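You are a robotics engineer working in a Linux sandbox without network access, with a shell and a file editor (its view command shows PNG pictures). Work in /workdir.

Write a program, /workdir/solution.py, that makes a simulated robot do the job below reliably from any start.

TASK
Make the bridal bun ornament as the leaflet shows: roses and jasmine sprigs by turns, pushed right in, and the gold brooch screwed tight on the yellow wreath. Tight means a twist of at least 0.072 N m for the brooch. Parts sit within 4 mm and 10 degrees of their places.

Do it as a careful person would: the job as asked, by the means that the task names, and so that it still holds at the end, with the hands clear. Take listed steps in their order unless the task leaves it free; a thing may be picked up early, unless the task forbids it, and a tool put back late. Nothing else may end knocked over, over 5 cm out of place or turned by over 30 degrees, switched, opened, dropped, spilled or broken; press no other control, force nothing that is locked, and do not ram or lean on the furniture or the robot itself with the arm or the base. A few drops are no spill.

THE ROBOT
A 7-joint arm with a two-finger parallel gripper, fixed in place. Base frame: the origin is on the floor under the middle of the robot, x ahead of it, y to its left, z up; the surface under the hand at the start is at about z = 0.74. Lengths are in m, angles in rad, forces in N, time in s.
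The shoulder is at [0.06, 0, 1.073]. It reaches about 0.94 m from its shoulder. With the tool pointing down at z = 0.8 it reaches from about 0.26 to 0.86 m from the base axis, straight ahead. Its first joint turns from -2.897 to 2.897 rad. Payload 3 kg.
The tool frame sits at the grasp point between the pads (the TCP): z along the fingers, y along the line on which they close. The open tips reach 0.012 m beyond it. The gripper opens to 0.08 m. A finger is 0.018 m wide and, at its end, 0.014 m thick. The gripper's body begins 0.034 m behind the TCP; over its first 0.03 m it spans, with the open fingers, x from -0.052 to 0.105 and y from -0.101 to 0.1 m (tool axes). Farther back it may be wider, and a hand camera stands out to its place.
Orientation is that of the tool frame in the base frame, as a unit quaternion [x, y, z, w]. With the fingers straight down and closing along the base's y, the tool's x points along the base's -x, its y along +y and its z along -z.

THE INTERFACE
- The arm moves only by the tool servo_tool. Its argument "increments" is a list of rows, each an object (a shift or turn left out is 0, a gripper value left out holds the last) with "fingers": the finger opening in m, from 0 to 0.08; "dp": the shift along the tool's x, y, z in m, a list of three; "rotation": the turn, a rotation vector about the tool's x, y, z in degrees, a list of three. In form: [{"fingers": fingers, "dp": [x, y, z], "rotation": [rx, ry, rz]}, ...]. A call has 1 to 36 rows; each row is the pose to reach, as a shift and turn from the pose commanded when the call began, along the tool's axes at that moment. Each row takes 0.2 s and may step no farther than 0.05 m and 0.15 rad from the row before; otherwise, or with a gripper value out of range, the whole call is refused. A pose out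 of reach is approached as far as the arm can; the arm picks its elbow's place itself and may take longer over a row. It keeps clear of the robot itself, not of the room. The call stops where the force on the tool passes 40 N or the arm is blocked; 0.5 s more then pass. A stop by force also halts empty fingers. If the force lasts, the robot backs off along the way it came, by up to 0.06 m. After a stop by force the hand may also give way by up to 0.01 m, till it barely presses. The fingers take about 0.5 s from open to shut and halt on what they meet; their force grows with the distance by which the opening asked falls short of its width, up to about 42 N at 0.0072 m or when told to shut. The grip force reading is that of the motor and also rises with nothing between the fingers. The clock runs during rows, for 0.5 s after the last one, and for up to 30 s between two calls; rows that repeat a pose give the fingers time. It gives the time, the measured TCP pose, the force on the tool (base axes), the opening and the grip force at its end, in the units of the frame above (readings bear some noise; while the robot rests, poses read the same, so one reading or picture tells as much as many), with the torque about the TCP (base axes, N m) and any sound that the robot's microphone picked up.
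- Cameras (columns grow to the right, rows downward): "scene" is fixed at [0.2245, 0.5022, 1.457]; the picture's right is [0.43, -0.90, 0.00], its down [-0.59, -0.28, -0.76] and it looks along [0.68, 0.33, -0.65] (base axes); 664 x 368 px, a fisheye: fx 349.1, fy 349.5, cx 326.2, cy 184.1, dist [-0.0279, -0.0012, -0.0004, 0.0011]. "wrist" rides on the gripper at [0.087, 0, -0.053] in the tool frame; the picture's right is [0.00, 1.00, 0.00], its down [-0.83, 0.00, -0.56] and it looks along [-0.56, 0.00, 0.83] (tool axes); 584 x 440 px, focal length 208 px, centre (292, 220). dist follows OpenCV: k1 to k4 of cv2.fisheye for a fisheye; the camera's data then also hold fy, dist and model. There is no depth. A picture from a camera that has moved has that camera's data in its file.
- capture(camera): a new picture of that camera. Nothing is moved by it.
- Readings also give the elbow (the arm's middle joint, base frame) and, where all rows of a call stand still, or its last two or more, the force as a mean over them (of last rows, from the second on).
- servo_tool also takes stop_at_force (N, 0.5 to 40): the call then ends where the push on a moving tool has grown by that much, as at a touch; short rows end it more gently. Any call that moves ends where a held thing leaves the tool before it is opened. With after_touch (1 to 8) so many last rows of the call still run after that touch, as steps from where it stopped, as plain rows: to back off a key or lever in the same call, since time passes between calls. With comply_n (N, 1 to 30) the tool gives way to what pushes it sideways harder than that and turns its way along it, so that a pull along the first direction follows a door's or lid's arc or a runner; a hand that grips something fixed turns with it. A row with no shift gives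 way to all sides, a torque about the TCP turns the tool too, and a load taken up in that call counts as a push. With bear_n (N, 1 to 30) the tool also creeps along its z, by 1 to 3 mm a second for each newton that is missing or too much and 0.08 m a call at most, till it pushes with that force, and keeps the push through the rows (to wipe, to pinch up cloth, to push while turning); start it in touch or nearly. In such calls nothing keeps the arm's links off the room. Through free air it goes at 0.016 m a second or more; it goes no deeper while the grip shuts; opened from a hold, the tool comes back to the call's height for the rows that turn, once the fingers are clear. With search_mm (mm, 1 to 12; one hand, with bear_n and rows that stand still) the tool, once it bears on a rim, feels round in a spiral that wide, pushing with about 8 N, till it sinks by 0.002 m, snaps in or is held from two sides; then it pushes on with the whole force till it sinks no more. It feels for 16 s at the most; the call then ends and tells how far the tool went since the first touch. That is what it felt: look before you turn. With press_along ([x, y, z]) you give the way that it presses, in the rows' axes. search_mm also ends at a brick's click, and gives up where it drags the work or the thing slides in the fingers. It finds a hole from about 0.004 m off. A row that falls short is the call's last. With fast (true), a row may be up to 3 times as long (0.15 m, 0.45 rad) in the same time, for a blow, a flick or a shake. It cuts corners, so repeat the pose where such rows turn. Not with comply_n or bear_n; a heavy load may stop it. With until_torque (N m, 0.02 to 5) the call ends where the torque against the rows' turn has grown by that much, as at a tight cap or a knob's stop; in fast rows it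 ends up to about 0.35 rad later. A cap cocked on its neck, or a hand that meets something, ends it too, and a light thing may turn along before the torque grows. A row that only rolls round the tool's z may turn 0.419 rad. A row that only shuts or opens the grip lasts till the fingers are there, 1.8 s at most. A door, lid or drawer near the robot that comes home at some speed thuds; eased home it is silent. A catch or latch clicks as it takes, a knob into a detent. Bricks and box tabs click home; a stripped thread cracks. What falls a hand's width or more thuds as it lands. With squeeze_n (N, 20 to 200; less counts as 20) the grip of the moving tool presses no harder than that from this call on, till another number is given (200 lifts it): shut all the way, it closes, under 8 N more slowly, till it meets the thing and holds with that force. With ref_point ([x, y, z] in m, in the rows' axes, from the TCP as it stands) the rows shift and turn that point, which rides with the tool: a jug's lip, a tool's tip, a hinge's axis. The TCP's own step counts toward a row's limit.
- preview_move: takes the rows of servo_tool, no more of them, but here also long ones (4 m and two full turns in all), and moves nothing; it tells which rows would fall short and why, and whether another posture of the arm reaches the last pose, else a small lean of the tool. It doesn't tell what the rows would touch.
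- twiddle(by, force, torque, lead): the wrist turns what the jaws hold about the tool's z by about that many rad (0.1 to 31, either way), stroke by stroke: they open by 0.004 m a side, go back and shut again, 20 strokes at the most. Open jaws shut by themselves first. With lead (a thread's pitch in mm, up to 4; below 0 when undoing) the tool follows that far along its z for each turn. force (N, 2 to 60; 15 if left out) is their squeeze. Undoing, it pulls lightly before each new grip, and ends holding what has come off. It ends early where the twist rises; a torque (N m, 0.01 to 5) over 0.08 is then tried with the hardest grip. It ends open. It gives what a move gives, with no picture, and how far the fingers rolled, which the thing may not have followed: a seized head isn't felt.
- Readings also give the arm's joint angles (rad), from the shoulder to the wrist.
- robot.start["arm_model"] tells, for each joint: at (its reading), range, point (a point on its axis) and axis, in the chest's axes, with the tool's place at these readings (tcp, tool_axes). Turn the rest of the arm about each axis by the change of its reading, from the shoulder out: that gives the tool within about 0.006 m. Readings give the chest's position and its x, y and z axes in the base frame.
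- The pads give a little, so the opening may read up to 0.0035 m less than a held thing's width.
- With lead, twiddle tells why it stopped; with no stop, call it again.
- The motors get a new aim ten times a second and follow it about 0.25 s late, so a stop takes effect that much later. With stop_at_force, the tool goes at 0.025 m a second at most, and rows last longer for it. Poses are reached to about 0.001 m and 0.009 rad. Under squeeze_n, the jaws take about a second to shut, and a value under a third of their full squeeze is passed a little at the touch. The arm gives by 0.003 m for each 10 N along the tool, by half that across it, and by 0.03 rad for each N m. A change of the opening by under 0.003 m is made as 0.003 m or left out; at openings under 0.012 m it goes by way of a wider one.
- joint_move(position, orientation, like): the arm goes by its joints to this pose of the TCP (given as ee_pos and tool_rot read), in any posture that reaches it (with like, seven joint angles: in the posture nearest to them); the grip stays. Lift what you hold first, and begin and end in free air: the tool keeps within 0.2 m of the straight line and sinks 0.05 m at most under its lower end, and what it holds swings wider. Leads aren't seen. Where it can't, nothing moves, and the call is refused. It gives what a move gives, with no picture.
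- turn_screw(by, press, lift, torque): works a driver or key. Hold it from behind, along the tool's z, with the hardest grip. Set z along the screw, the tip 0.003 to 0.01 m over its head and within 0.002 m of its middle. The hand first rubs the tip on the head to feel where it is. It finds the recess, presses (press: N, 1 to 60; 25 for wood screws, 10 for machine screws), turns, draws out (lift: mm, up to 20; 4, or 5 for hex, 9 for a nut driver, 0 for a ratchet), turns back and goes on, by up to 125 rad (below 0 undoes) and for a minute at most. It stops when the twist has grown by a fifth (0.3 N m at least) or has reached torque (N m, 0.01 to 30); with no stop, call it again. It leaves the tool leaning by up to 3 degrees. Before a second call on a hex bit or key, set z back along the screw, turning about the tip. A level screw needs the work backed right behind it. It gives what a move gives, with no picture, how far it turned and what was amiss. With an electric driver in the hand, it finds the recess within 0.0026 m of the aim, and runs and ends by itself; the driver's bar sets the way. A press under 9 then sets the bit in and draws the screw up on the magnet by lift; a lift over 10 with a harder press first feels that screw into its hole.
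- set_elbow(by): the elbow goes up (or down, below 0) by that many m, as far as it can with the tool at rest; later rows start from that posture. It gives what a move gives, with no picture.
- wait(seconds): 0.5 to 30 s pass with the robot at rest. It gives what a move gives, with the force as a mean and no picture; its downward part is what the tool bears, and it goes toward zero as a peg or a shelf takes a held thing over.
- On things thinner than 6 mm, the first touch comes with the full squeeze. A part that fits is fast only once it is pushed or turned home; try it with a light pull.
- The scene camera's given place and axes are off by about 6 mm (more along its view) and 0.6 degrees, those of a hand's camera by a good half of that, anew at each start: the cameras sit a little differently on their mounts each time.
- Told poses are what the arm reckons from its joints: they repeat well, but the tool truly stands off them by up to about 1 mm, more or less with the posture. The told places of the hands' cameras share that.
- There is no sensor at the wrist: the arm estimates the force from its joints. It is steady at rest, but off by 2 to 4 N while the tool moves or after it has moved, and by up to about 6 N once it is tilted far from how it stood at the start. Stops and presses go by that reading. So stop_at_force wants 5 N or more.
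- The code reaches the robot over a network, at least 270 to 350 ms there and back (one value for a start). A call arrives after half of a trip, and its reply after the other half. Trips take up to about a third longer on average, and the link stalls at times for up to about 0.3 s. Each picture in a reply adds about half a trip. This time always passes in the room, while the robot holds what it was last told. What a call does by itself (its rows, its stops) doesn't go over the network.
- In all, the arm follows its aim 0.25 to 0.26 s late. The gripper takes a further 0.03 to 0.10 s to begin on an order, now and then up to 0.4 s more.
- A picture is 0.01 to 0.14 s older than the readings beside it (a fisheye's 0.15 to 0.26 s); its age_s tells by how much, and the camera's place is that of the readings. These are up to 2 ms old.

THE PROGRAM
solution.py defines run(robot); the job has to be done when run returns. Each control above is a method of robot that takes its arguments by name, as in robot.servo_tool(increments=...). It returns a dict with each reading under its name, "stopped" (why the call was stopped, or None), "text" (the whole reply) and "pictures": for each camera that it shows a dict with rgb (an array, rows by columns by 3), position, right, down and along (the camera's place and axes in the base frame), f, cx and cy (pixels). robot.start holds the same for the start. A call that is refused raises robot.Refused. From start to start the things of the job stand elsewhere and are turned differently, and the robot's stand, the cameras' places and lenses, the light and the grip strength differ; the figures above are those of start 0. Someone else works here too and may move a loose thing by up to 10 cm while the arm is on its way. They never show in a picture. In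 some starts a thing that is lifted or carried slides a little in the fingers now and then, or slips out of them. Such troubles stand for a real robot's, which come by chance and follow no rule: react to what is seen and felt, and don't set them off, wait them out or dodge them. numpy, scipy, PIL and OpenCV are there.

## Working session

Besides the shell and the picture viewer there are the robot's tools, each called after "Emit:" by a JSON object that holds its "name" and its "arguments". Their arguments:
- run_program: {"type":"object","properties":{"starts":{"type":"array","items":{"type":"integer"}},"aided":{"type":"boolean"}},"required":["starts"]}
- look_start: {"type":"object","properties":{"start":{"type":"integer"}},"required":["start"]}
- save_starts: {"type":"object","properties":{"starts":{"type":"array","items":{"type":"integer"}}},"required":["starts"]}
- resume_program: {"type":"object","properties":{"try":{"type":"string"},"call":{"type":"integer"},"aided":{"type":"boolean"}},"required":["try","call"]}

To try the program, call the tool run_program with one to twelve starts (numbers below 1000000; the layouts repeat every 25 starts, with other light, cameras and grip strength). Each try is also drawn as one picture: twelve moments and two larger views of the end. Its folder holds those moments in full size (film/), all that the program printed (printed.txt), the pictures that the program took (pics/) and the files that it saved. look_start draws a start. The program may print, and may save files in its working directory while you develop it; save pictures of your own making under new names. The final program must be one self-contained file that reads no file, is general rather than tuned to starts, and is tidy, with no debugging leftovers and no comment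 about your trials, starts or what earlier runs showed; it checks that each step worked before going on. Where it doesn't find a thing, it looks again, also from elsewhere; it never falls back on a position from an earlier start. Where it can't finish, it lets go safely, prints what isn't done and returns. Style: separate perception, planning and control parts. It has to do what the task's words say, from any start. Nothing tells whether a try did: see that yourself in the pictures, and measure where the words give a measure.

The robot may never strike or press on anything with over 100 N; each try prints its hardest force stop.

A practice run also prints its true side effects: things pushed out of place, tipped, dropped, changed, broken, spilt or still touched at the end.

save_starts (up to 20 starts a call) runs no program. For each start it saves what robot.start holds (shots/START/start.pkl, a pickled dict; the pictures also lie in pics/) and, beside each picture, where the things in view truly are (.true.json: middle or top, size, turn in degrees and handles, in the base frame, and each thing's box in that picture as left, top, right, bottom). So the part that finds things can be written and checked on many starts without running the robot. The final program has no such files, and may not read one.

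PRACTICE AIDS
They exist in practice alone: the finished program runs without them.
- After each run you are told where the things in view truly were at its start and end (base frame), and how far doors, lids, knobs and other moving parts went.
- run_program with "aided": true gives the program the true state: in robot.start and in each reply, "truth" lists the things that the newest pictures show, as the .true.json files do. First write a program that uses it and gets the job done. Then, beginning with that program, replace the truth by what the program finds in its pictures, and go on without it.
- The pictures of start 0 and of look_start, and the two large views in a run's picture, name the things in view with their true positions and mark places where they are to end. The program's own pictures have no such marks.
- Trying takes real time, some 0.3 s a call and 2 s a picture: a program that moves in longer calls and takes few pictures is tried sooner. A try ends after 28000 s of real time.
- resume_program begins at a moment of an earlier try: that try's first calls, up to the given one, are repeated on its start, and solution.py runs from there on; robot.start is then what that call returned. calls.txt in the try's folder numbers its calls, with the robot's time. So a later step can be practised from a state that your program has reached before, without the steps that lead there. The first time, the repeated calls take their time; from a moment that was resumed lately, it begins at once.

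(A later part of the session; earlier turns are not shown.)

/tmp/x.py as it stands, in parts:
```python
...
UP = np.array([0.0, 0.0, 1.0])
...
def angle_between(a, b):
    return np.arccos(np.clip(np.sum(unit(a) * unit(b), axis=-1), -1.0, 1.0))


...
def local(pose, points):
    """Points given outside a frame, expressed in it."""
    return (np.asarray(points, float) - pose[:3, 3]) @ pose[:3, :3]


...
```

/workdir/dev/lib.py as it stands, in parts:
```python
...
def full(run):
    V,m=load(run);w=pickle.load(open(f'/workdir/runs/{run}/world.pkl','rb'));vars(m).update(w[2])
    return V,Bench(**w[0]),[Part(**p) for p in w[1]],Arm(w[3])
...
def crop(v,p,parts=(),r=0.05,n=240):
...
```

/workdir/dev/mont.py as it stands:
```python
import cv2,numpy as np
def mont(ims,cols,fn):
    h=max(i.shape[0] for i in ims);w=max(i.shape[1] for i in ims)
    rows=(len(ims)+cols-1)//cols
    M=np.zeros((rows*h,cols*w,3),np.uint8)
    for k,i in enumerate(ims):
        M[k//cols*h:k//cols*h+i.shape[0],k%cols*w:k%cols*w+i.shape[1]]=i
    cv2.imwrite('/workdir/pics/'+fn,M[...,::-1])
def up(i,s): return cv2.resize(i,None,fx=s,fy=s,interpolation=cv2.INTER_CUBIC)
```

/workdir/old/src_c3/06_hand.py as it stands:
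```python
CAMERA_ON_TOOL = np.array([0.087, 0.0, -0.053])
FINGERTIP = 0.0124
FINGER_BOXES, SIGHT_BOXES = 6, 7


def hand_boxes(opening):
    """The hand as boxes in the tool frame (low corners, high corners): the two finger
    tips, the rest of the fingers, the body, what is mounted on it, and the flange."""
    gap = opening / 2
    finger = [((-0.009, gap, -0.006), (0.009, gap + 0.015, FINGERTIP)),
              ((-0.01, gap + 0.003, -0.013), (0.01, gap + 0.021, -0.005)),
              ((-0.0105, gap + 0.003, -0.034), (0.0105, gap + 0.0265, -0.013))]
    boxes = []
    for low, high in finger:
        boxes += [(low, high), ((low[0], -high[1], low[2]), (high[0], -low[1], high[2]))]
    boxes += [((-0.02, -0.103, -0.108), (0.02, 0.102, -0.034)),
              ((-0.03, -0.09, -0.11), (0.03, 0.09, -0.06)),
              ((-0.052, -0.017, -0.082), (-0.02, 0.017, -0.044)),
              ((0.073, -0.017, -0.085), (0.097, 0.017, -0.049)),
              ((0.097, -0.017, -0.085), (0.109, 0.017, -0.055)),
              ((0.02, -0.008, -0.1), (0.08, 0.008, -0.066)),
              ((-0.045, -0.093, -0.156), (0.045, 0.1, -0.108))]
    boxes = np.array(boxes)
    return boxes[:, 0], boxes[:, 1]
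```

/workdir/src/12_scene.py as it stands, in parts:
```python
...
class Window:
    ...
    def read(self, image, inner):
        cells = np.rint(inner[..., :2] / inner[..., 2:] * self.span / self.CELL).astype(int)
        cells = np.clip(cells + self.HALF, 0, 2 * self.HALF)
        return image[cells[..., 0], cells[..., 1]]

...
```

View /workdir/pics/m1.png

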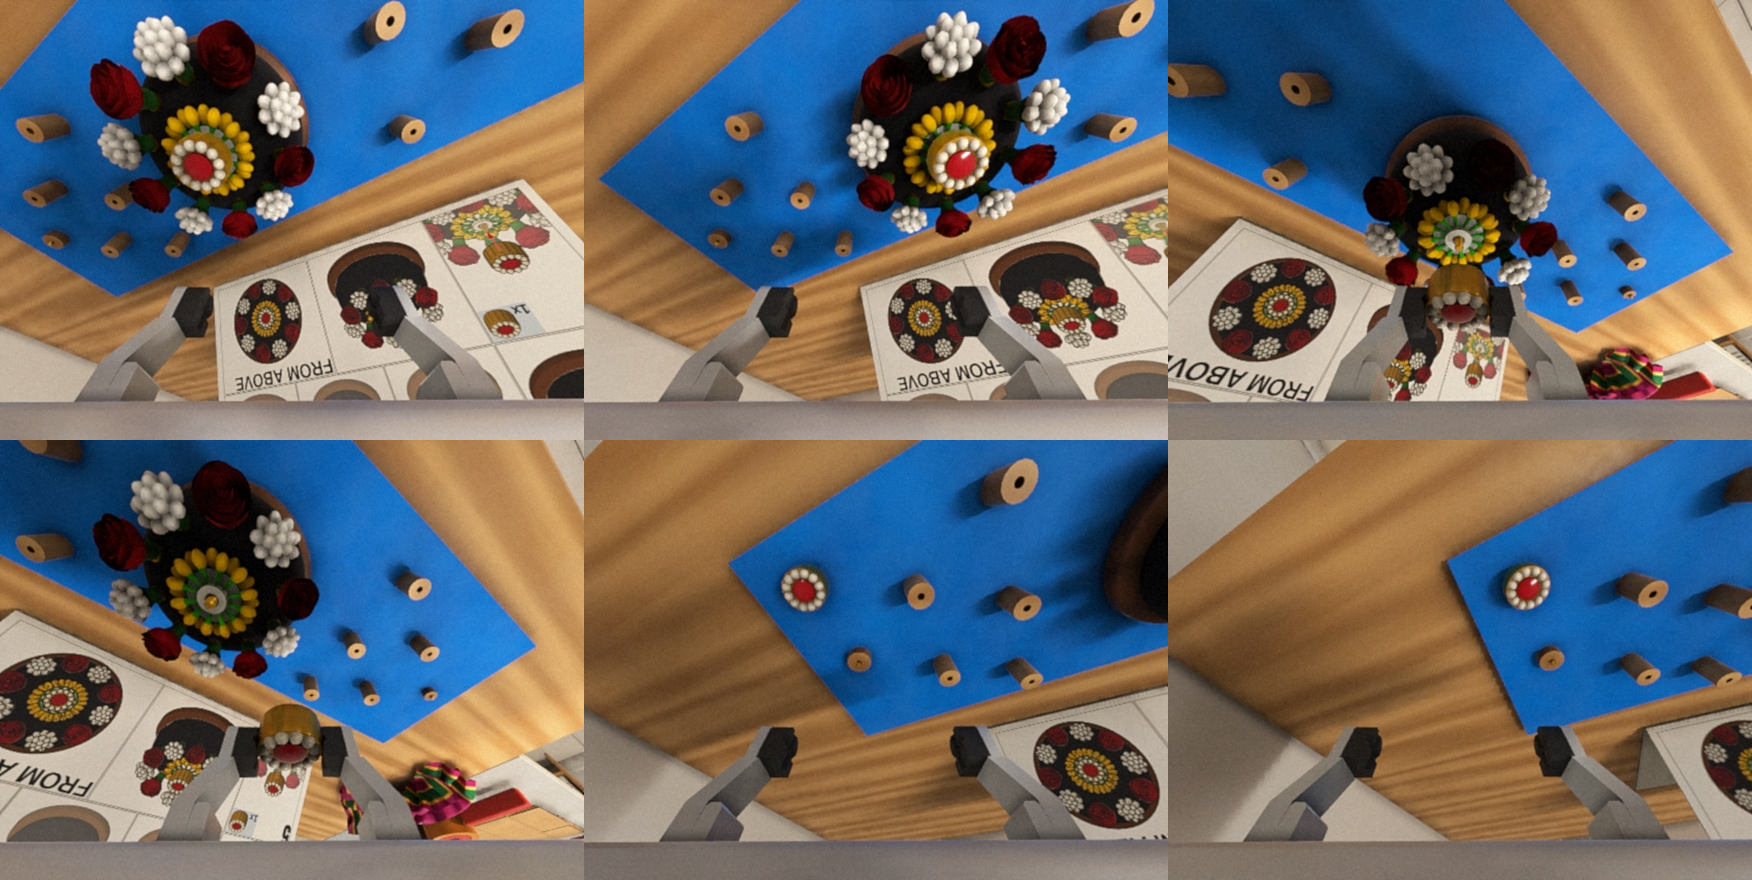

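```bash
cd /workdir && cat dev/s23.py; cat dev/q.sh; cat dev/lib.py; for s in 62 69 86; do echo == $s; grep -v '^  ' runs/054_start$s/dbg.txt | tail -14 | cut -c1-170; done
```

```text
exec(open('/workdir/dev/rt.py').read())
MAX_SETBACKS=20;MAX_STEPS=95
_bh=Job.bring_home;N={}
def bring_home(self,placing):
    k=placing.part.kind;N[k]=N.get(k,0)+1;rig=self.rig;g=np.random.default_rng(int(rig.reply['clock']*10))
    if (k,N[k]) in (('rose',4),('jasmine',4),('wreath',1),('brooch',1)):
        top=carry(self.scout.bench.bun,0*UP);c=rig.held.moved(rig.pose).centre
        d=(top-c)*[1,1,0]*0.6+0.012*UP if k in PIN_KINDS else 0.014*heading(g.uniform(0,6.3))
        rig.slide(shifted(rig.pose,d));rig.set_fingers(rig.grip.width+0.02);rig.slide(shifted(rig.pose,0.03*UP));rig.grip=None
        raise Setback('DROP '+k)
    return _bh(self,placing)
Job.bring_home=bring_home
#!/bin/bash
# only the noteworthy lines of each run
for d in /workdir/runs/$1*; do echo "== $(basename $d) takes $(grep -c ' TAKE ' $d/dbg.txt)"; grep -v '^  ' $d/dbg.txt | sed 's/TRUE err //;s/ tilt / t/;s/dtilt/dt/;s/glimpse //;s/ back [0-9]*//' | grep -v 'hover ok\|^ bun 2 (\|held ok' | grep -B${2:-1} 'SETBACK\|NUDGE\|GONE\|SURVEY\|NONE\|None\|False\|TWISTS\|END' | grep -v '^--' | cut -c1-150; done
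import glob,pickle,sys,json,time
sys.path.insert(0,'/workdir/dev')
for _f in sorted(glob.glob('/workdir/src/*.py')): exec(compile(open(_f).read(),_f,'exec'))
from mont import *
np.set_printoptions(precision=4,suppress=True,linewidth=170)
def getlog(run): return [x for f in sorted(glob.glob(f'/workdir/runs/{run}/log*.pkl')) for x in pickle.load(open(f,'rb'))]
def load(run):
    L=getlog(run);m=Camera();V=[]
    for t,o in L:
        p=o['pictures']['wrist']
        if 'last' in o:
            l=o['last'];tool=frame(Rotation.from_quat(l['tool_rot']).as_matrix(),l['ee_pos']);w=l['grip_width']
        else:
            c=frame(np.column_stack([p['right'],p['down'],p['along']]),p['position'])
            tool=c@np.linalg.inv(frame(np.column_stack([[0,1,0],[-.828,0,-.561],[-.561,0,.828]]),[0.086,0.001,-0.055]));w=0.08
        v=View(p,m,tool,w);v.tag=t;v.truth=o.get('truth');V.append(v)
    return V,m
def full(run):
    V,m=load(run);w=pickle.load(open(f'/workdir/runs/{run}/world.pkl','rb'));vars(m).update(w[2])
    return V,Bench(**w[0]),[Part(**p) for p in w[1]],Arm(w[3])
OFF={'rose':-0.016,'jasmine':-0.016,'wreath':-0.0057,'brooch':-0.008}
def match(p,truth):
    c=p.at(OFF[p.kind]);t=min([t for t in truth if p.kind in t['name']],key=lambda t:norm(c-t['centre']))
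    return (c-t['centre'])*1000,np.degrees(angle_between(p.axis,UP))-t['tilt'],t['tilt']
def crop(v,p,parts=(),r=0.05,n=240):
    u=v.project(p);h=r*v.focal/max(local(v.pose,p)[2],0.03);s=n/2/h
    g=np.stack(np.meshgrid((np.arange(n)-n/2)/s,(np.arange(n)-n/2)/s),-1)+u
    im=np.uint8(v.at_pixels(g)).copy()
    for q in parts:
        if q.kind in OUTLINES:
            for t,pts,_ in outline_of(v,q):
                for w in (v.project(pts)-u)*s+n/2: cv2.circle(im,(int(round(w[0])),int(round(w[1]))),0,(255,255,0),-1)
        else: cv2.drawMarker(im,tuple(int(round(x)) for x in (v.project(q.centre)-u)*s+n/2),(0,255,0),0,8)
    return im
== 62
 slide 149 3.8 TRUE err [2.8,0.5,2.1] dtilt 0 (25)
1224s v150 FINISH [43,41,73] tilt 25 c0.2 lean 25 back 35
 bun 2 ('[-0.3,-0.2,-0.0]', 0.3) E[0.2,-0.2]0.4 blooms E[0.1,-1.2]0.4
1236s v152 SEATS 8:-0.4 4:-0.4~2.1 2:-0.8~2.5 0:-0.5~2.1 6:-1.0~2.8 3:0.1 9:0.4 5:0.7 7:0.3 1:0.6 
1248s v154 TAKE wreath [-275,0,21] tilt 0 a-30d4 c0.8 lean 30 TRUE err [-0.2,-0.5,-0.9] dtilt 0 (0)
 glimpse 154 hover ok  d[-0.0,-0.3,-0.0] a-30d43>a-30d43 TRUE err [-0.4,0.6,0.8] dtilt 0 (0)
 bun 2 ('[-0.0,0.1,-0.0]', -0.1) E[0.3,-0.1]0.2 blooms E[0.6,-0.9]0.2
1266s v157 FIT wreath tilt 0 c0.5 lean 30 back 36
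1270s v157 SETBACK DROP wreath
 bun 6 ('[0.5,-0.8,0.0]', 0.0) E[0.1,-1.0]0.2 blooms E[0.1,-1.0]0.2
 bun 2 ('[-0.5,1.0,0.0]', -0.3) E[0.4,0.1]-0.1 blooms E[0.4,0.1]-0.1
1303s v165 SEATS 8:-0.4~2.7 4:-0.5 2:-0.3 0:-0.0 6:-0.4~2.7 3:0.3 9:0.3 5:1.0 7:0.6 1:0.3 
1303s v165 SURVEY missing 0
1318s v168 END real 1500 cpu 142 taken 10 tight False
== 69
 bun 6 ('[0.3,0.2,0.0]', -0.1) E[-1.2,0.9]0.1 blooms E[-1.2,0.9]0.1
1402s v177 SURVEY missing 0
1415s v179 SETBACK the wreath is not where it was
 bun 6 ('[0.3,0.2,0.0]', -0.0) E[-0.9,0.9]0.1 blooms E[-0.9,0.9]0.1
1443s v185 SURVEY missing 0
1458s v187 SETBACK the wreath is not where it was
 bun 6 ('[0.3,0.2,0.0]', -0.0) E[-0.5,0.9]0.1 blooms E[-0.5,0.9]0.1
1486s v193 SURVEY missing 0
1500s v195 SETBACK the wreath is not where it was
 bun 6 ('[-3.0,-3.2,0.0]', -0.0) E[-4.9,0.7]0.1 blooms E[-1.1,0.7]0.1
 bun 2 ('[3.2,3.2,0.0]', -0.3) E[-0.3,0.7]-0.2 blooms E[-0.3,0.7]-0.2
1541s v203 SEATS 8:-0.2~2.5 6:-0.4~2.1 2:-0.1 4:-0.4 0:0.0 5:0.2 1:0.2 3:0.3 9:0.4 7:0.5 
1541s v203 SURVEY missing 0
1556s v206 END real 1706 cpu 192 taken 10 tight False
== 86
1126s v144 FINISH [-16,-40,73] tilt 25 c1.4 lean 25 back 35
 bun 2 ('[-0.0,0.1,-0.0]', 0.4) E[0.8,0.1]0.7 blooms E[1.1,0.4]0.7
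1139s v146 SEATS 6:-0.3 8:-0.9~2.8 2:-0.2 4:-0.5 0:-0.5 9:0.0 1:0.2 5:-0.0 3:-0.2 7:-0.2 
1151s v148 TAKE wreath [-275,0,21] tilt 0 a-30d4 c0.8 lean 30 TRUE err [0.8,0.3,-0.6] dtilt 0 (0)
 glimpse 148 hover ok  d[-0.1,0.0,-0.1] a-30d43>a-30d43 TRUE err [0.3,-0.5,0.8] dtilt 0 (0)
 bun 2 ('[-0.1,0.1,-0.0]', -0.4) E[0.8,0.3]0.3 blooms E[1.5,-0.2]0.3
1169s v151 FIT wreath tilt 0 c0.5 lean 30 back 36
1173s v151 SETBACK DROP wreath
 bun 6 ('[-0.5,0.5,0.0]', -0.3) E[0.8,1.0]-0.0 blooms E[0.8,1.0]-0.0
 bun 2 ('[0.5,-0.0,0.0]', 0.1) E[1.1,0.6]0.1 blooms E[1.1,0.6]0.1
1207s v159 SEATS 6:-0.7~2.8 8:-0.2~2.4 2:-1.0 4:-0.0 0:-0.7 9:0.3 1:0.3 5:0.4 3:0.3 7:0.2 
1207s v159 SURVEY missing 0
1218s v161 SETBACK there is no room for the hand
1230s v164 END real 1353 cpu 151 taken 10 tight False
```

```bash
cd /workdir && cat src/24_grasp.py
```

```text
@dataclass
class Grip:
    """A way to hold a part: the part in the tool's frame, how wide it is between the fingers,
    their opening while they hold it and beforehand, and what speaks against holding it so."""
    held: Part
    width: float
    pinch: float
    opening: float
    cost: float


@dataclass
class Placing:
    """Where a held part is let go: the part there, the tool's pose, the shift from there to
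    where the last straight move begins, the fingers' opening after, and the seat if it is one."""
    part: Part
    pose: np.ndarray
    back: np.ndarray
    opening: float
    cost: float
    seat: object = None

    def way(self):
        return np.array([shifted(self.pose, share * self.back) for share in (1.0, 0.5, 0.0)])


@dataclass
class Pick:
    """A part, how it is to be gripped and the tool's pose for that."""
    part: Part
    grip: Grip
    pose: np.ndarray
    cost: float

    @property
    def opening(self):
        return self.grip.opening

    def undone(self):
        """The placing that puts the part back."""
        return Placing(self.part, self.pose, HOVER * UP, self.opening, 20.0)

    def way(self):
        return self.undone().way()


def holding_poses(held, part, rolls):
    """The tool's poses that put the held part where `part` is, one for each roll about its
    axis; at no roll the tool stands the most upright."""
    inner = np.column_stack([*across(held.axis), held.axis])
    outer = np.column_stack([*across(part.axis), part.axis])
    rotations = outer @ turn(np.outer(np.add(rolls, np.pi), UP)) @ inner.T
    return frame(rotations, part.centre - rotations @ held.centre)


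def aligned(pose, held, part):
    """The pose nearest to the given one that puts the held part where `part` is."""
    axis = pose[:3, :3] @ held.axis
    rotation = turn(unit(np.cross(axis, part.axis)) * angle_between(axis, part.axis)) @ pose[:3, :3]
    return frame(rotation, part.centre - rotation @ held.centre)


def grips_of(kind, slant):
    """The square grips of a part whose underside points `slant` off the fingers, towards the
    camera: deep and shallow ones, with more and with less room."""
    how, grips, axis = HANDLING[kind], [], -turn([0.0, slant, 0.0]) @ UP
    for depth, shallow in how.depths:
        held = Part(kind, depth * UP - how.waist * (UP + axis), axis)
        if np.min(held.balls[:, 2] - held.balls[:, 3]) > PALM:
            grips += [Grip(held, how.width, how.pinch, opening, shallow + narrow) for opening, narrow in how.openings]
    return grips


def square_picks(arm, obstacles, part):
    """The square picks of a part that there is room and reach for."""
    slants = SLANTS if part.kind in PIN_KINDS or part.axis[2] < UPRIGHT else SLANTS[np.abs(SLANTS) < 0.6]
    grips, picks = [grip for slant in slants for grip in grips_of(part.kind, slant)], []
    for opening in {grip.opening for grip in grips}:
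        tries = []
        for grip in (grip for grip in grips if grip.opening == opening):
            poses = holding_poses(grip.held, part, FINE_ROLLS)
            tries += [(grip, pose) for pose in poses[(poses[:, 2, 2] < -0.5) & (np.abs(poses[:, 2, 1]) < 0.36)]]
        if tries:
            poses = np.array([pose for _, pose in tries])
            costs = pose_costs(arm, obstacles, poses, (opening, grips[0].pinch), PICK_ROOM, HOVER * UP)
            costs += 4 * np.abs(poses[:, 2, 1]) + [grip.cost for grip, _ in tries]
            picks += [Pick(part, *tries[k], costs[k]) for k in ranked(costs)]
    return picks


def slanted(yaw, pitch, cant):
    """The tool's rotations with the fingers swung towards the camera by `pitch` and aside by `cant`."""
    return tool_rotation(yaw, pitch[:, None] * heading(yaw) + cant[:, None] * heading(yaw + np.pi / 2))


def homed_in(bounds, costs_of):
    """Tries (three angles and two lengths) of low cost within the bounds, by a search that homes
    in on what room there is. `costs_of` takes tries and the least room to ask for."""
    chance = np.random.default_rng(0)
    tries = chance.uniform(*bounds, (6000, 5))
    for least, spread in ((-0.008, 0.05), (-0.004, 0.03), (-0.002, 0.02), (-0.0005, 0.01)):
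        kept = tries[ranked(costs_of(tries, least))[:250]]
        if not len(kept):
            return tries[:1]
        young = chance.choice(kept, 1000) + chance.normal(0, spread, (1000, 5)) * [3, 2, 1.5, 0.04, 0.04]
        tries = np.vstack([kept, np.clip(young, *bounds)])
    return tries


def makeshift_poses(part, tries):
    """The tool's poses for makeshift grips of a part's middle, and what speaks against each. A
    fingertip may push a stalk aside a little; the wreath and the brooch are taken by their rims."""
    yaw, pitch, cant, offset, depth = tries.T
    rotations = slanted(yaw, pitch, cant)
    skew = rotations[:, :, 1] @ part.axis
    middles = np.column_stack([offset, -(HEAD_TOP + CALYX_FOOT) / 2 * skew ** 3, depth])
    poses = frame(rotations, part.middle - (rotations @ middles[..., None])[..., 0])
    costs = (np.interp(depth, (0.0065, 0.009, 0.013, 0.017), (0.2, 1.2, 3.0, 7.0)) + 200 * np.abs(offset)
             + 4 * np.abs(cant) + np.minimum(6 * np.abs(skew), 3.0))
    if part.kind not in PIN_KINDS:
        return poses, np.where(np.abs(skew) < 0.15, costs, np.inf)
    aside = -Obstacles([], part.balls[-5:]).hand_gap(poses, 0.034)
    return poses, np.where(aside < 0.004, costs + 400 * np.maximum(aside, 0), np.inf)


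def makeshift_picks(arm, obstacles, part):
    """Picks of a part from any side."""
    how = HANDLING[part.kind]

    def costs_of(tries, least):
        poses, doubts = makeshift_poses(part, tries)
        return 0.15 * doubts + pose_costs(arm, obstacles, poses, (how.openings[-1][0], how.pinch),
                                          (least, PICK_ROOM[1]), HOVER * UP)

    poses, doubts = makeshift_poses(part, homed_in(MAKESHIFT_BOUNDS, costs_of))
    picks = []
    for opening, narrow in how.openings:
        costs = pose_costs(arm, obstacles, poses, (opening, how.pinch), PICK_ROOM, HOVER * UP) + doubts + narrow
        picks += [Pick(part, Grip(part.moved(np.linalg.inv(poses[k])), how.width, how.pinch, opening, doubts[k]),
                       poses[k], costs[k]) for k in ranked(costs)[:40]]
    return picks


def roominess(arm, obstacles, part, shift):
    """About the share of the hand's bearings in which it has room to grip a part after a shift."""
    yaw, pitch = grid_of(ROLLS, np.radians(np.arange(-42, 43, 7)))
    rotations = slanted(yaw, pitch, 0 * yaw)
    poses = frame(rotations, part.centre + shift - 0.008 * rotations[:, :, 2])
    ease = ramp(obstacles.hand_gap(poses, HANDLING[part.kind].width + 0.007), -0.006, 0.003) ** 3
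    reached = np.isfinite(pose_costs(arm, obstacles, poses[ease > 0], (), PICK_ROOM))
    return ease[ease > 0] @ reached / len(poses)


def nudge_start(part, way):
    """Where the fingertip stands before it pushes a part along `way`."""
    return part.middle - (HANDLING[part.kind].width / 2 + NUDGE_STANDOFF) * way


def roomier_shifts(arm, obstacles, bench, part):
    """Free, level shifts that take a part to where it is easier to grip, as (cost, shift). A
    pin's stalk swings out of the way."""
    here, shifts = roominess(arm, obstacles, part, 0.0), []
    body = part.balls[:6] if part.kind in PIN_KINDS else part.balls
    for way, length in product(heading(ROLLS) @ bench.leaflet[:3, :3].T, (0.03, 0.055, 0.08)):
        trail = body[:, None, :3] + 0.002 * UP + np.outer(np.linspace(0.0, length, 12), way)
        gaps = np.min(obstacles.gap(trail) - body[:, 3:], axis=0)
        if (gaps.min() > min(gaps[0] - 0.001, -0.002) and obstacles.gap(nudge_start(part, way) + 0.009 * UP) > 0.005
                and bench.is_open(part.middle + length * way, 0.045)):
            there = roominess(arm, obstacles, part, length * way)
            if there > 1.5 * here:
                shifts.append((15 * length - np.log(there) + max(-way @ part.axis, 0.0), length * way))
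    return sorted(shifts, key=lambda option: option[0])


def nudge_poses(arm, obstacles, part, shift, side, tries, least):
    """The tool's poses that set a fingertip down behind a part's middle, and what speaks against
    pushing it from there by `shift`. `side` names one of the open fingers; 0 is both, shut."""
    yaw, pitch, cant, offset, height = tries.T
    rotations, opening, way = slanted(yaw, pitch, cant), abs(side) * WIDE_OPEN, unit(shift)
    tips = nudge_start(part, way) + np.outer(offset, across(way)[0]) + np.outer(height, UP)
    poses = frame(rotations, tips - rotations @ [0.0, side * (opening / 2 + 0.007), FINGERTIP])
    askew = np.arccos(np.abs(way @ rotations[:, :, :2]).max(1))
    costs = np.where(askew < 0.55, 3 * askew + 200 * np.abs(offset) + 2 * ramp(height, -0.005, 0.003), np.inf)
    with_part, stroke = Obstacles(obstacles.slabs, np.vstack([obstacles.balls, part.balls])), shift + NUDGE_SLACK * way
    for share in np.linspace(0.0, 1.0, 7):
        free, back = np.isfinite(costs), None if 0 < share < 1 else HOVER * UP
        costs[free] += pose_costs(arm, obstacles if share else with_part, shifted(poses[free], share * stroke),
                                  (opening,), (least, PICK_ROOM[1]), back) / 2
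    return poses, costs


def nudges(arm, obstacles, bench, part):
    """The ways to push a part to a better spot: the part there, and the pose where the push begins."""
    placings = []
    for (cost, shift), side in product(roomier_shifts(arm, obstacles, bench, part)[:12], (-1, 0, 1)):
        rate = partial(nudge_poses, arm, obstacles, part, shift, side)
        poses, costs = rate(homed_in(NUDGE_BOUNDS, lambda tries, least: rate(tries, least)[1]), PICK_ROOM[0])
        placings += [Placing(Part(part.kind, part.centre + shift, part.axis), poses[k], HOVER * UP,
                             abs(side) * WIDE_OPEN, cost + costs[k]) for k in ranked(costs)[:1]]
        if len(placings) > 7:
            break
    return placings


def seated_part(bench, seat):
    """The part that belongs in a seat, pushed right home."""
    if seat in SEATED_TOPS:
        return Part(seat, SEATED_TOPS[seat] * UP, UP).moved(bench.bun)
    mouths, axes = eyelets()
    return Part(PIN_KINDS[seat % 2], mouths[seat] + SEATED_HEIGHT * axes[seat], axes[seat]).moved(bench.bun)


def can_seat(grip):
    """Whether a grip holds a part squarely and pointing ahead: a pin with its stem and the
    wreath with its face in the camera's sight, and the brooch right along the tool."""
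    held, (x, y, z) = grip.held, -grip.held.axis
    if held.middle[2] > HANDLING[held.kind].trusted:
        return False
    if held.kind == "brooch":
        return z > 0.999 and norm(held.centre[:2]) < 0.0015
    return abs(y) < 0.2 and (z > 0.8 and x < 0.05 if held.kind == "wreath" else z > 0.3 and x > -0.25)


def sight_costs(obstacles, poses, point):
    """What speaks against each pose in that something comes between the camera and a point
    of the tool's frame."""
    sight = np.linspace(point, CAMERA_ON_TOOL, 30)[3:]
    gaps = obstacles.gap(sight @ poses[:, :3, :3].swapaxes(1, 2) + poses[:, None, :3, 3]).min(1)
    return np.where(gaps > 0.0, 1.5 * ramp(-gaps, -0.01, 0.0), np.inf)


def seatings(arm, obstacles, bench, grip, seats):
    """The ways to bring a held part to one of the seats, the best first. Where the fingers
    don't fit between its neighbours, it is let go before it is home."""
    how, placings = HANDLING[grip.held.kind], []
    for seat in seats if can_seat(grip) else ():
        home = seated_part(bench, seat)
        poses = holding_poses(grip.held, home, ROLLS)
        poses = poses[poses[:, 2, 2] < -0.45]
        doubts = 1 + poses[:, 2, 2]
        if home.kind in PIN_KINDS:
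            doubts += sight_costs(obstacles, shifted(poses, how.probe * home.axis), grip.held.centre)
            doubts += sight_costs(obstacles, shifted(poses, how.hover * home.axis), grip.held.at(-0.026))
        poses, doubts = poses[np.isfinite(doubts)], doubts[np.isfinite(doubts)]
        for short, cost in how.shortfalls:
            ends, back = shifted(poses, short * home.axis), (how.hover - short) * home.axis
            costs = cost + doubts + pose_costs(arm, obstacles, ends, (how.release,), how.room, back)
            placings += [Placing(home.raised(short), ends[k], back, how.release, costs[k], seat)
                         for k in ranked(costs)[:18 // len(seats)]]
    return sorted(placings, key=lambda placing: placing.cost)


def resting_places(arm, obstacles, bench, kind):
    """Clear spots on the board where a part is easy to take up for the bun, as (cost, spot,
    the level direction that its axis should have)."""
    spots = table_grid(bench.board, 0.0)[::10, ::10].reshape(-1, 3)
    spots = spots[np.all(np.abs(local(bench.board, spots)[:, :2]) < BOARD_HALF - 0.022, axis=1)]
    grip, places = grips_of(kind, np.radians(40) if kind in PIN_KINDS else 0.0)[-2], []
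    room = np.min(cdist(spots, obstacles.balls[:, :3]) - obstacles.balls[:, 3], axis=1) - grip.width / 2
    spots, room = spots[room > 0.015], room[room > 0.015]
    for way in heading(np.radians(np.arange(0, 360, 20))):
        part, pose = laid(grip.held, 0 * UP, way, *HANDLING[kind].layings[0][:2])
        costs = pose_costs(arm, obstacles, shifted(pose, spots), (grip.width + 0.023,), (0.0005, 0.004))
        costs += ramp(-room, -0.037, -0.015)
        if kind in PIN_KINDS:
            tips = spots + part.at(PIN_TIP)
            costs[(obstacles.gap(tips) < 0.012) | (bench.floor_at(tips) < bench.board[2, 3])] = np.inf
        places += [(costs[k], spots[k], way) for k in ranked(costs)[:2]]
    return places


def laid(held, spot, way, rise, height):
    """A held part over a spot with its axis risen from the level `way`, and the tool's pose."""
    rise = np.radians(rise)
    part = Part(held.kind, spot + height * UP, unit((np.cos(rise) + 1e-4) * way + np.sin(rise) * UP))
    return part, holding_poses(held, part, [0.0])[0]


def layings(arm, obstacles, grip, places):
    """The ways to lay a held part down in one of the resting places, the best first."""
    opening = grip.width + 0.012
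    placings = [Placing(*laid(grip.held, spot, way, rise, height), HOVER * UP, opening, cost + doubt)
                for (cost, spot, way), (rise, height, doubt) in product(places, HANDLING[grip.held.kind].layings)]
    placings = [placing for placing in placings if placing.pose[2, 2] < -0.5]
    if not placings:
        return []
    poses = np.array([placing.pose for placing in placings])
    costs = pose_costs(arm, obstacles, poses, (opening,), (0.001, 0.005))
    costs += [placing.cost for placing in placings]
    return [replace(placings[k], cost=costs[k]) for k in ranked(costs)]


def likeness(pose, others):
    """How many of the other poses are much like this one."""
    steps = np.linalg.inv(pose) @ np.reshape(others, (-1, 4, 4))
    return np.sum((norm(steps[:, :3, 3]) < 0.012) & (np.trace(steps, axis1=1, axis2=2) > 3.9))


def with_sequels(arm, obstacles, bench, picks, seats, places):
    """The picks, the best first, costed with the best that can follow each: bringing the part
    to a seat, or else laying it down for a better grip in one of the places."""
    plans, sequels, best = [], {}, np.inf
    for pick in sorted(picks, key=lambda pick: pick.cost):
        key = (can_seat(pick.grip), *np.round(pick.grip.held.axis / 0.05))
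        if key not in sequels and pick.cost < best + 1:
            follow, extra = seatings(arm, obstacles, bench, pick.grip, seats), 0.0
            if not follow and pick.cost + REGRIP_COST < best + 1:
                follow, extra = layings(arm, obstacles, pick.grip, places), REGRIP_COST
            sequels[key] = follow[0].cost + extra if follow else np.inf
        cost = pick.cost + sequels.get(key, np.inf)
        if np.isfinite(cost):
            plans.append(replace(pick, cost=cost))
            best = min(best, cost)
    return sorted(plans, key=lambda pick: pick.cost)


def finishings(arm, obstacles, home, height):
    """The ways to get at a part that sits `height` over its home: with shut fingertips on a
    pin's head, with the fingertips astride the post on the wreath, and round the brooch."""
    if home.kind in PIN_KINDS:
        depth, opening, slants = FINGERTIP + HEAD_TOP, 0.0, (0, -10, 10, -20, 20, -30, 30)
    elif home.kind == "wreath":
        depth, opening, slants = FINGERTIP, 0.012, (0, -10)
    else:
        depth, opening, slants = 0.002 + height, HANDLING["brooch"].release, (0,)
    placings, back = [], (0.014 + max(height, 0.01)) * home.axis
    for slant in np.radians(slants):
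        touched = Part(home.kind, (depth + 0.005 * abs(slant)) * UP, -turn([0, slant, 0]) @ UP)
        poses = holding_poses(touched, home, ROLLS)
        costs = pose_costs(arm, obstacles, poses, (opening,), (0.0, 0.007), back) + 8 * abs(slant)
        placings += [Placing(home, poses[k], back, opening, costs[k]) for k in ranked(costs)]
    return placings


def hemmed_in(arm, bench, part):
    """Whether a loose part lies so near the bun that the pins in it will leave no good grip."""
    if norm(part.centre - bench.bun[:3, 3]) > 0.17:
        return False
    obstacles = obstacles_at(bench, [seated_part(bench, seat) for seat in range(10)])
    return all(pick.cost > REGRIP_COST for pick in square_picks(arm, obstacles, part))


def in_order(arm, pose, options, tried):
    """Picks or placings in the order of their cost, with the way there and the wrist's turn
    added; one that is like a pose already tried comes late."""
    def effort(option):
        start, end = pose_states(arm, np.array([pose, option.pose]))
        return (option.cost + 0.15 * abs(end[3] - start[3]) + 2 * norm(end[:3] - start[:3])
                + RETRY_COST * likeness(option.pose, tried))
    return sorted(options, key=effort)
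```

```bash
cd /workdir && cat dev/mont.py && cat > dev/w1.py <<'E'
exec(open('/workdir/dev/lib.py').read())
ims=[]
for s in (62,63,69,84,86):
    run=f'054_start{s}';V,B,loose,arm=full(run)
    w=[p for p in loose if p.kind=='wreath']
    t=[t for v in V[-4:] for t in v.truth if 'wreath' in t['name']][-1]
    print(s,'true',local(B.bun,np.array(t['centre']))*1000,t['tilt'],[(local(B.bun,p.middle)*1000,np.degrees(angle_between(p.axis,UP))) for p in w])
    c=np.array(t['centre'])
    ims+=[crop(v,c,w,0.07,300) for v in V[-4:]]
cv2.imwrite('pics/m1.png',np.vstack([np.hstack(ims[i::4]) for i in range(4)])[...,::-1])
E
python dev/w1.py
```

```text
import cv2,numpy as np
def mont(ims,cols,fn):
    h=max(i.shape[0] for i in ims);w=max(i.shape[1] for i in ims)
    rows=(len(ims)+cols-1)//cols
    M=np.zeros((rows*h,cols*w,3),np.uint8)
    for k,i in enumerate(ims):
        M[k//cols*h:k//cols*h+i.shape[0],k%cols*w:k%cols*w+i.shape[1]]=i
    cv2.imwrite('/workdir/pics/'+fn,M[...,::-1])
def up(i,s): return cv2.resize(i,None,fx=s,fy=s,interpolation=cv2.INTER_CUBIC)
62 true [12.4566 12.3707 76.8054] 34 [(array([12.747 , 11.9133, 75.9905]), np.float64(22.36415977903231))]
63 true [ 5.1798 13.9236 76.7648] 35 [(array([ 5.7774, 14.6508, 76.2353]), np.float64(20.356430859210704))]
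69 true [  0.1063 -13.7271  78.3503] 38 [(array([ -0.8709, -14.5233,  76.1583]), np.float64(38.19714321439419))]
84 true [ 8.6727 13.658  78.0328] 37 [(array([ 8.2968, 12.0812, 75.6074]), np.float64(34.66716337420647))]
86 true [-6.6921 10.8205 77.9342] 36 [(array([-6.8895, 11.8937, 76.2503]), np.float64(38.362030521103065))]
```

View /workdir/pics/m1.png

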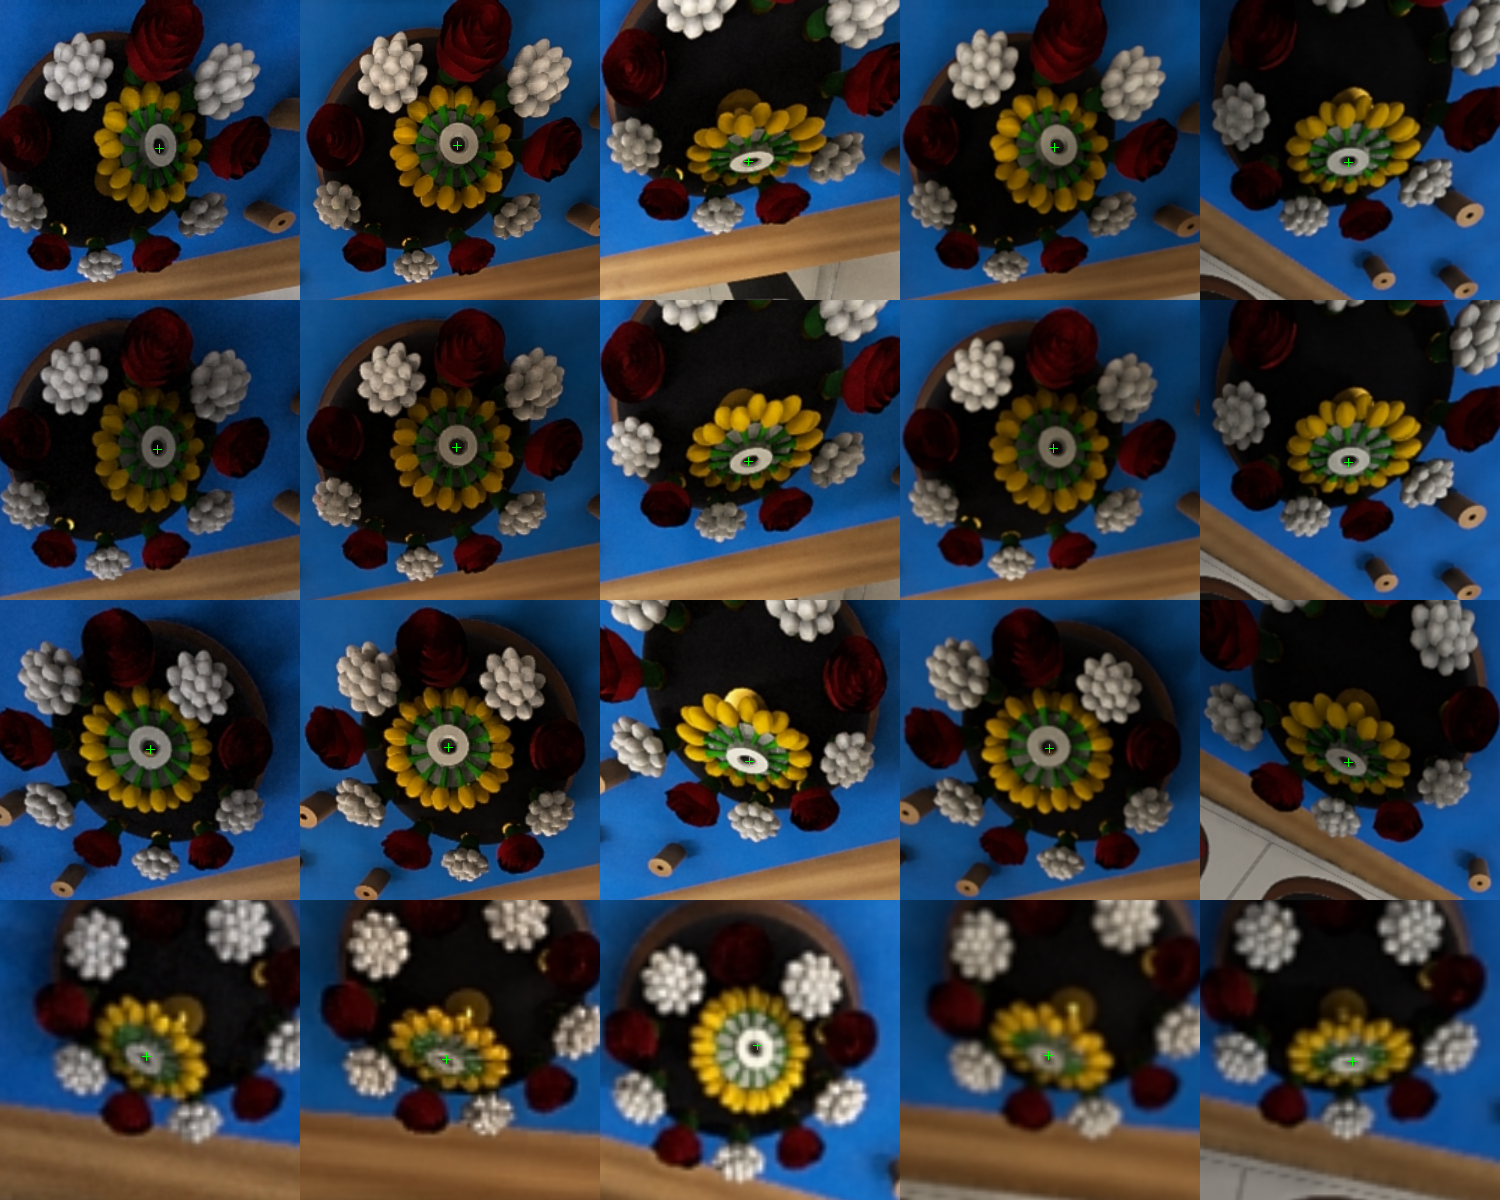

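```bash
cd /workdir && cat src/22_route.py | sed -n 1,110p; sed -n 1,62p src/20_arm.py; cat src/06_hand.py
```

```text
def box_gap(points, low, high):
    """The distance from points to a box, below zero inside it."""
    beyond = [np.maximum(low[k] - points[..., k], points[..., k] - high[k]) for k in range(3)]
    outside = np.sqrt(sum(np.maximum(length, 0) ** 2 for length in beyond))
    return outside + np.minimum(np.maximum(np.maximum(beyond[0], beyond[1]), beyond[2]), 0)


@lru_cache(maxsize=None)
def padded_hand(opening):
    """The hand's boxes, all but the fingers with some room to spare, and points on their edges."""
    low, high = hand_boxes(opening)
    spare = np.where(np.arange(len(low)) < FINGER_BOXES, 0.0, 0.001)[:, None]
    low, high, points = low - spare, high + spare, []
    for first, last, extra in zip(low, high, spare):
        counts = np.ceil((last - first) / (0.02 if extra else 0.008)).astype(int) + 1
        grid = np.stack(np.meshgrid(*map(np.linspace, first, last, counts)), -1).reshape(-1, 3)
        points.append(grid[(np.isclose(grid, first) | np.isclose(grid, last)).sum(1) > 1])
    return np.float32(low), np.float32(high), np.float32(np.vstack(points))


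@dataclass
class Obstacles:
    """What the robot keeps clear of: slabs (frame, low corner, high corner) and balls."""
    slabs: list
    balls: np.ndarray = field(default_factory=lambda: np.zeros((0, 4)))

    def gap(self, points):
        """The distance from each point to the nearest obstacle."""
        gaps = np.min([box_gap(local(pose, points), low, high) for pose, low, high in self.slabs], 0)
        apart = cdist(points.reshape(-1, 3), self.balls[:, :3]) - self.balls[:, 3]
        return np.minimum(gaps, apart.min(1, initial=1.0).reshape(gaps.shape))

    def hand_gap(self, poses, opening, held=None):
        """The distance from the hand, and the part in it, to the nearest obstacle at each pose."""
        low, high, points = padded_hand(round(opening, 3))
        gaps = np.full(len(poses), FAR)
        for pose, first, last in self.slabs:
            inner = np.float32(np.linalg.inv(pose) @ poses)
            near = np.flatnonzero(box_gap(inner[:, :3, 3], first, last) < 0.2 + FAR)
            placed = points @ inner[near, :3, :3].swapaxes(1, 2) + inner[near, None, :3, 3]
            gaps[near] = np.minimum(gaps[near], box_gap(placed, first, last).min(1))
        centres = np.float32((self.balls[:, :3] - poses[:, None, :3, 3]) @ poses[:, :3, :3])
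        which, ball = np.nonzero(box_gap(centres, low.min(0), high.max(0)) - self.balls[:, 3]
                                 < np.where(gaps > -0.008, gaps, -1.0)[:, None])
        centres = centres[which, ball]
        apart = np.min([box_gap(centres, first, last) for first, last in zip(low, high)], 0)
        np.minimum.at(gaps, which, apart - self.balls[ball, 3])
        if held is not None:
            balls = held.balls
            placed = balls[:, :3] @ poses[:, :3, :3].swapaxes(1, 2) + poses[:, None, :3, 3]
            gaps = np.minimum(gaps, (self.gap(placed) - balls[:, 3]).min(1))
        return gaps

    def arm_gap(self, arm, joints):
        centres, radii = arm.balls(joints)
        return (self.gap(centres) - radii).min(1)


def unknown_room():
    """Before the bench is mapped, everything up to the leaflet's height counts as taken."""
    return Obstacles([(np.eye(4), (-9, -9, -9), (9, 9, TABLE_Z + LEAFLET_LENGTH))])


def obstacles_at(bench, parts=()):
    left, right, _ = bench.edges
    face = bench.leaflet @ frame(turn([-LEAFLET_LEAN, 0, 0]), [0, 0, 0])
    half = LEAFLET_WIDTH / 2 + 0.025
    slabs = [(bench.board, (-9, -9, -9), (9, 9, -BOARD_THICK)),
             (bench.board, (*-BOARD_HALF, -9), (*BOARD_HALF, 0)),
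             (face, (-half, -0.003, -9), (half, 0.2, LEAFLET_LENGTH + 0.01)),
             (bench.board, (right - 0.02, -9, -9), (9, 9, 9)),
             (bench.board, (-9, -0.25, -9), (left, 9, 9)),
             (bench.board, (-9, 0.45, -9), (9, 9, 9))]
    balls = [bench.fixtures, *(part.balls for part in parts)]
    balls += [[[*(spot + height * UP), 0.02]] for spot in bench.clutter for height in (0.02, 0.05)]
    return Obstacles(slabs, np.vstack(balls))


def pose_states(arm, poses):
    """Poses as (x, y, z, yaw, lean x, lean y, 0); the yaw runs as the last joint can turn."""
    _, lean = yaw_and_lean(poses[:, :3, :3])
    return np.column_stack([poses[:, :3, 3], arm.bearing(poses[:, :3, 3]) + arm.roll(poses), lean])


def state_poses(states):
    return frame(tool_rotation(states[:, 3], states[:, 4:]), states[:, :3])


def strides(poses):
    """The shifts and the turns between successive poses."""
    turns = rotvec_of(poses[1:, :3, :3] @ poses[:-1, :3, :3].swapaxes(1, 2))
    return norm(np.diff(poses[:, :3, 3], axis=0)), norm(turns)


def resample(states, steps):
    """States along a path whose legs take the given numbers of steps."""
    clock = np.concatenate([[0.0], np.cumsum(steps + 1e-6)])
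    ticks = np.linspace(0, clock[-1], int(np.ceil(clock[-1])) + 1)
    return np.column_stack([np.interp(ticks, clock, column) for column in states.T])


def detours(start, goal, home):
    """Paths between two states, the shortest first: straight, or rising, drawing in towards
    `home` and setting the tool upright on the way."""
    paths = [np.array([start, goal])]
    for rise, draw, lean in product((0, 0.03, 0.06, 0.1, 0.16, 0.24), (0, 0.07, 0.15), (1, 0.3)):
        ends = np.array([start, goal])
        ends[:, 2] = np.maximum(ends[:, 2], min(ends[:, 2].max() + rise, CRUISE_Z))
# =============================================================================
# Planning
# =============================================================================

FAR, ROUTE_ROOM, CRUISE_Z, STRAIGHT_ELBOW = 0.04, 0.014, 1.1, 0.47
STATE_SCALE = np.array([1.0, 1.0, 1.0, 0.15, 0.15, 0.15, 0.0])
CLEAR_SIGHT = np.radians(20.0)
HOVER, PICK_ROOM = 0.045, (0.0005, 0.004)
RETRY_COST, REGRIP_COST, GOOD_COST = 2.0, 3.0, 5.5
ROLLS, FINE_ROLLS = np.radians(np.arange(0, 360, 10)), np.radians(np.arange(0, 360, 5))
SLANTS = np.radians([*range(-170, 181, 10), 35, 45, 55])

# The bounds of a makeshift grip: the tool's yaw, its pitch and its cant, and where the part's middle
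# lies across and along the fingers.
MAKESHIFT_BOUNDS = np.array([(-4.0, -0.8, -0.38, -0.005, 0.004), (4.0, 1.0, 0.38, 0.005, 0.017)])

# A nudge begins so far behind a part and goes so far before it touches. Its bounds:
# the tool's yaw, its pitch and its cant, and where the fingertip is beside and over the part's middle.
NUDGE_STANDOFF, NUDGE_SLACK = 0.0175, 0.009
NUDGE_BOUNDS = np.array([(-4.0, -0.8, -0.45, -0.005, -0.007), (4.0, 0.8, 0.45, 0.005, 0.003)])

# Where the camera stops to survey the bench, in the board's frame: (target, eye, yaw in degrees).
FRONT_STOPS = [((x, -0.03, 0), (0.9 * x, -0.14, 0.25), 90) for x in (0.28, -0.28)]
BUN_STOPS = [((0, 0, 0.03), eye, yaw) for eye, yaw in (
    ((-0.02, -0.01, 0.22), 20), ((0, -0.14, 0.2), 90), ((0.07, -0.02, 0.22), 175),
    ((0.02, 0.03, 0.24), 265))]
BACK_STOPS = [((x, 0.01, 0), (x, 0.04, 0.27), 255) for x in (-0.24, 0.26)]
SURVEY_STOPS = [FRONT_STOPS[0], ((0, -0.03, 0), (0, -0.14, 0.25), 90), FRONT_STOPS[1],
                BACK_STOPS[0], BUN_STOPS[3], BACK_STOPS[1]]
WIDER_STOPS = [((x, y, 0), (0.9 * x, y - 0.06, 0.22), yaw) for x, y, yaw in (
    (0.44, 0.08, 200), (0.44, -0.08, 150), (0.14, -0.1, 120), (-0.14, -0.1, 120), (-0.42, -0.08, 130),
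    (-0.38, 0.08, 140), (-0.12, 0.1, 230), (0.12, 0.1, 230))]


@dataclass(frozen=True)
class Handling:
    """How a kind of part is handled. Where there is a choice, each option ends with its cost."""
    width: float      # between the fingers
    pinch: float      # the opening that holds it without harm
    depths: tuple     # of its centre between the fingers
    trusted: float    # the depth of its middle beyond which a grip is unsure
    waist: float      # the place on its axis about which a grip is slanted
    openings: tuple   # of the fingers before they grip
    layings: tuple    # how far its axis may rise (degrees) as it is laid down, and its height then
    hover: float      # the height over its seat from which it goes straight in
    engaged: float    # the height under which the seat guides it
    probe: float      # the height at which that is checked
    shortfalls: tuple  # how far short of its seat it is let go
    release: float    # the opening that lets it go there
    room: tuple       # the least and the ample room for the hand there


PIN_HANDLING = Handling(
    width=0.027, pinch=0.023, depths=((0.004, 0.0), (0.0065, 0.25), (0.009, 1.2)), trusted=0.011, waist=0.0,
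    openings=((0.037, 0.0), (0.032, 0.5)),
    layings=((0, 0.015, 0.1), (15, 0.0155, 0.0), (-10, 0.0155, 0.3), (-20, 0.0155, 1.5), (30, 0.023, 1.0),
             (50, 0.034, 3.0), (-48, 0.015, 4.0), (-90, 0.012, 6.0)),
    hover=0.045, engaged=0.0233, probe=0.0165, shortfalls=((0.003, 0.0), (0.008, 0.5), (0.012, 1.2)),
    release=0.032, room=(0.002, 0.007))
HANDLING = {
    "rose": PIN_HANDLING,
    "jasmine": PIN_HANDLING,
CAMERA_ON_TOOL = np.array([0.087, 0.0, -0.053])
FINGERTIP, PALM, WIDE_OPEN = 0.0124, -0.034, 0.08
FINGER_BOXES, SIGHT_BOXES = 6, 7


def hand_boxes(opening):
    """The hand as boxes in the tool frame (low corners, high corners): the two finger
    tips, the rest of the fingers, the body, what is mounted on it, and the flange."""
    gap = opening / 2
    finger = [((-0.009, gap, -0.006), (0.009, gap + 0.015, FINGERTIP)),
              ((-0.01, gap + 0.003, -0.013), (0.01, gap + 0.021, -0.005)),
              ((-0.0105, gap + 0.003, -0.034), (0.0105, gap + 0.0265, -0.013))]
    boxes = []
    for low, high in finger:
        boxes += [(low, high), ((low[0], -high[1], low[2]), (high[0], -low[1], high[2]))]
    boxes += [((-0.02, -0.103, -0.108), (0.02, 0.102, -0.034)),
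              ((-0.03, -0.09, -0.11), (0.03, 0.09, -0.06)),
              ((-0.052, -0.017, -0.082), (-0.02, 0.017, -0.044)),
              ((0.073, -0.017, -0.085), (0.097, 0.017, -0.049)),
              ((0.097, -0.017, -0.085), (0.109, 0.017, -0.055)),
              ((0.02, -0.008, -0.1), (0.08, 0.008, -0.066)),
              ((-0.045, -0.093, -0.156), (0.045, 0.1, -0.108))]
    boxes = np.array(boxes)
    return boxes[:, 0], boxes[:, 1]
```

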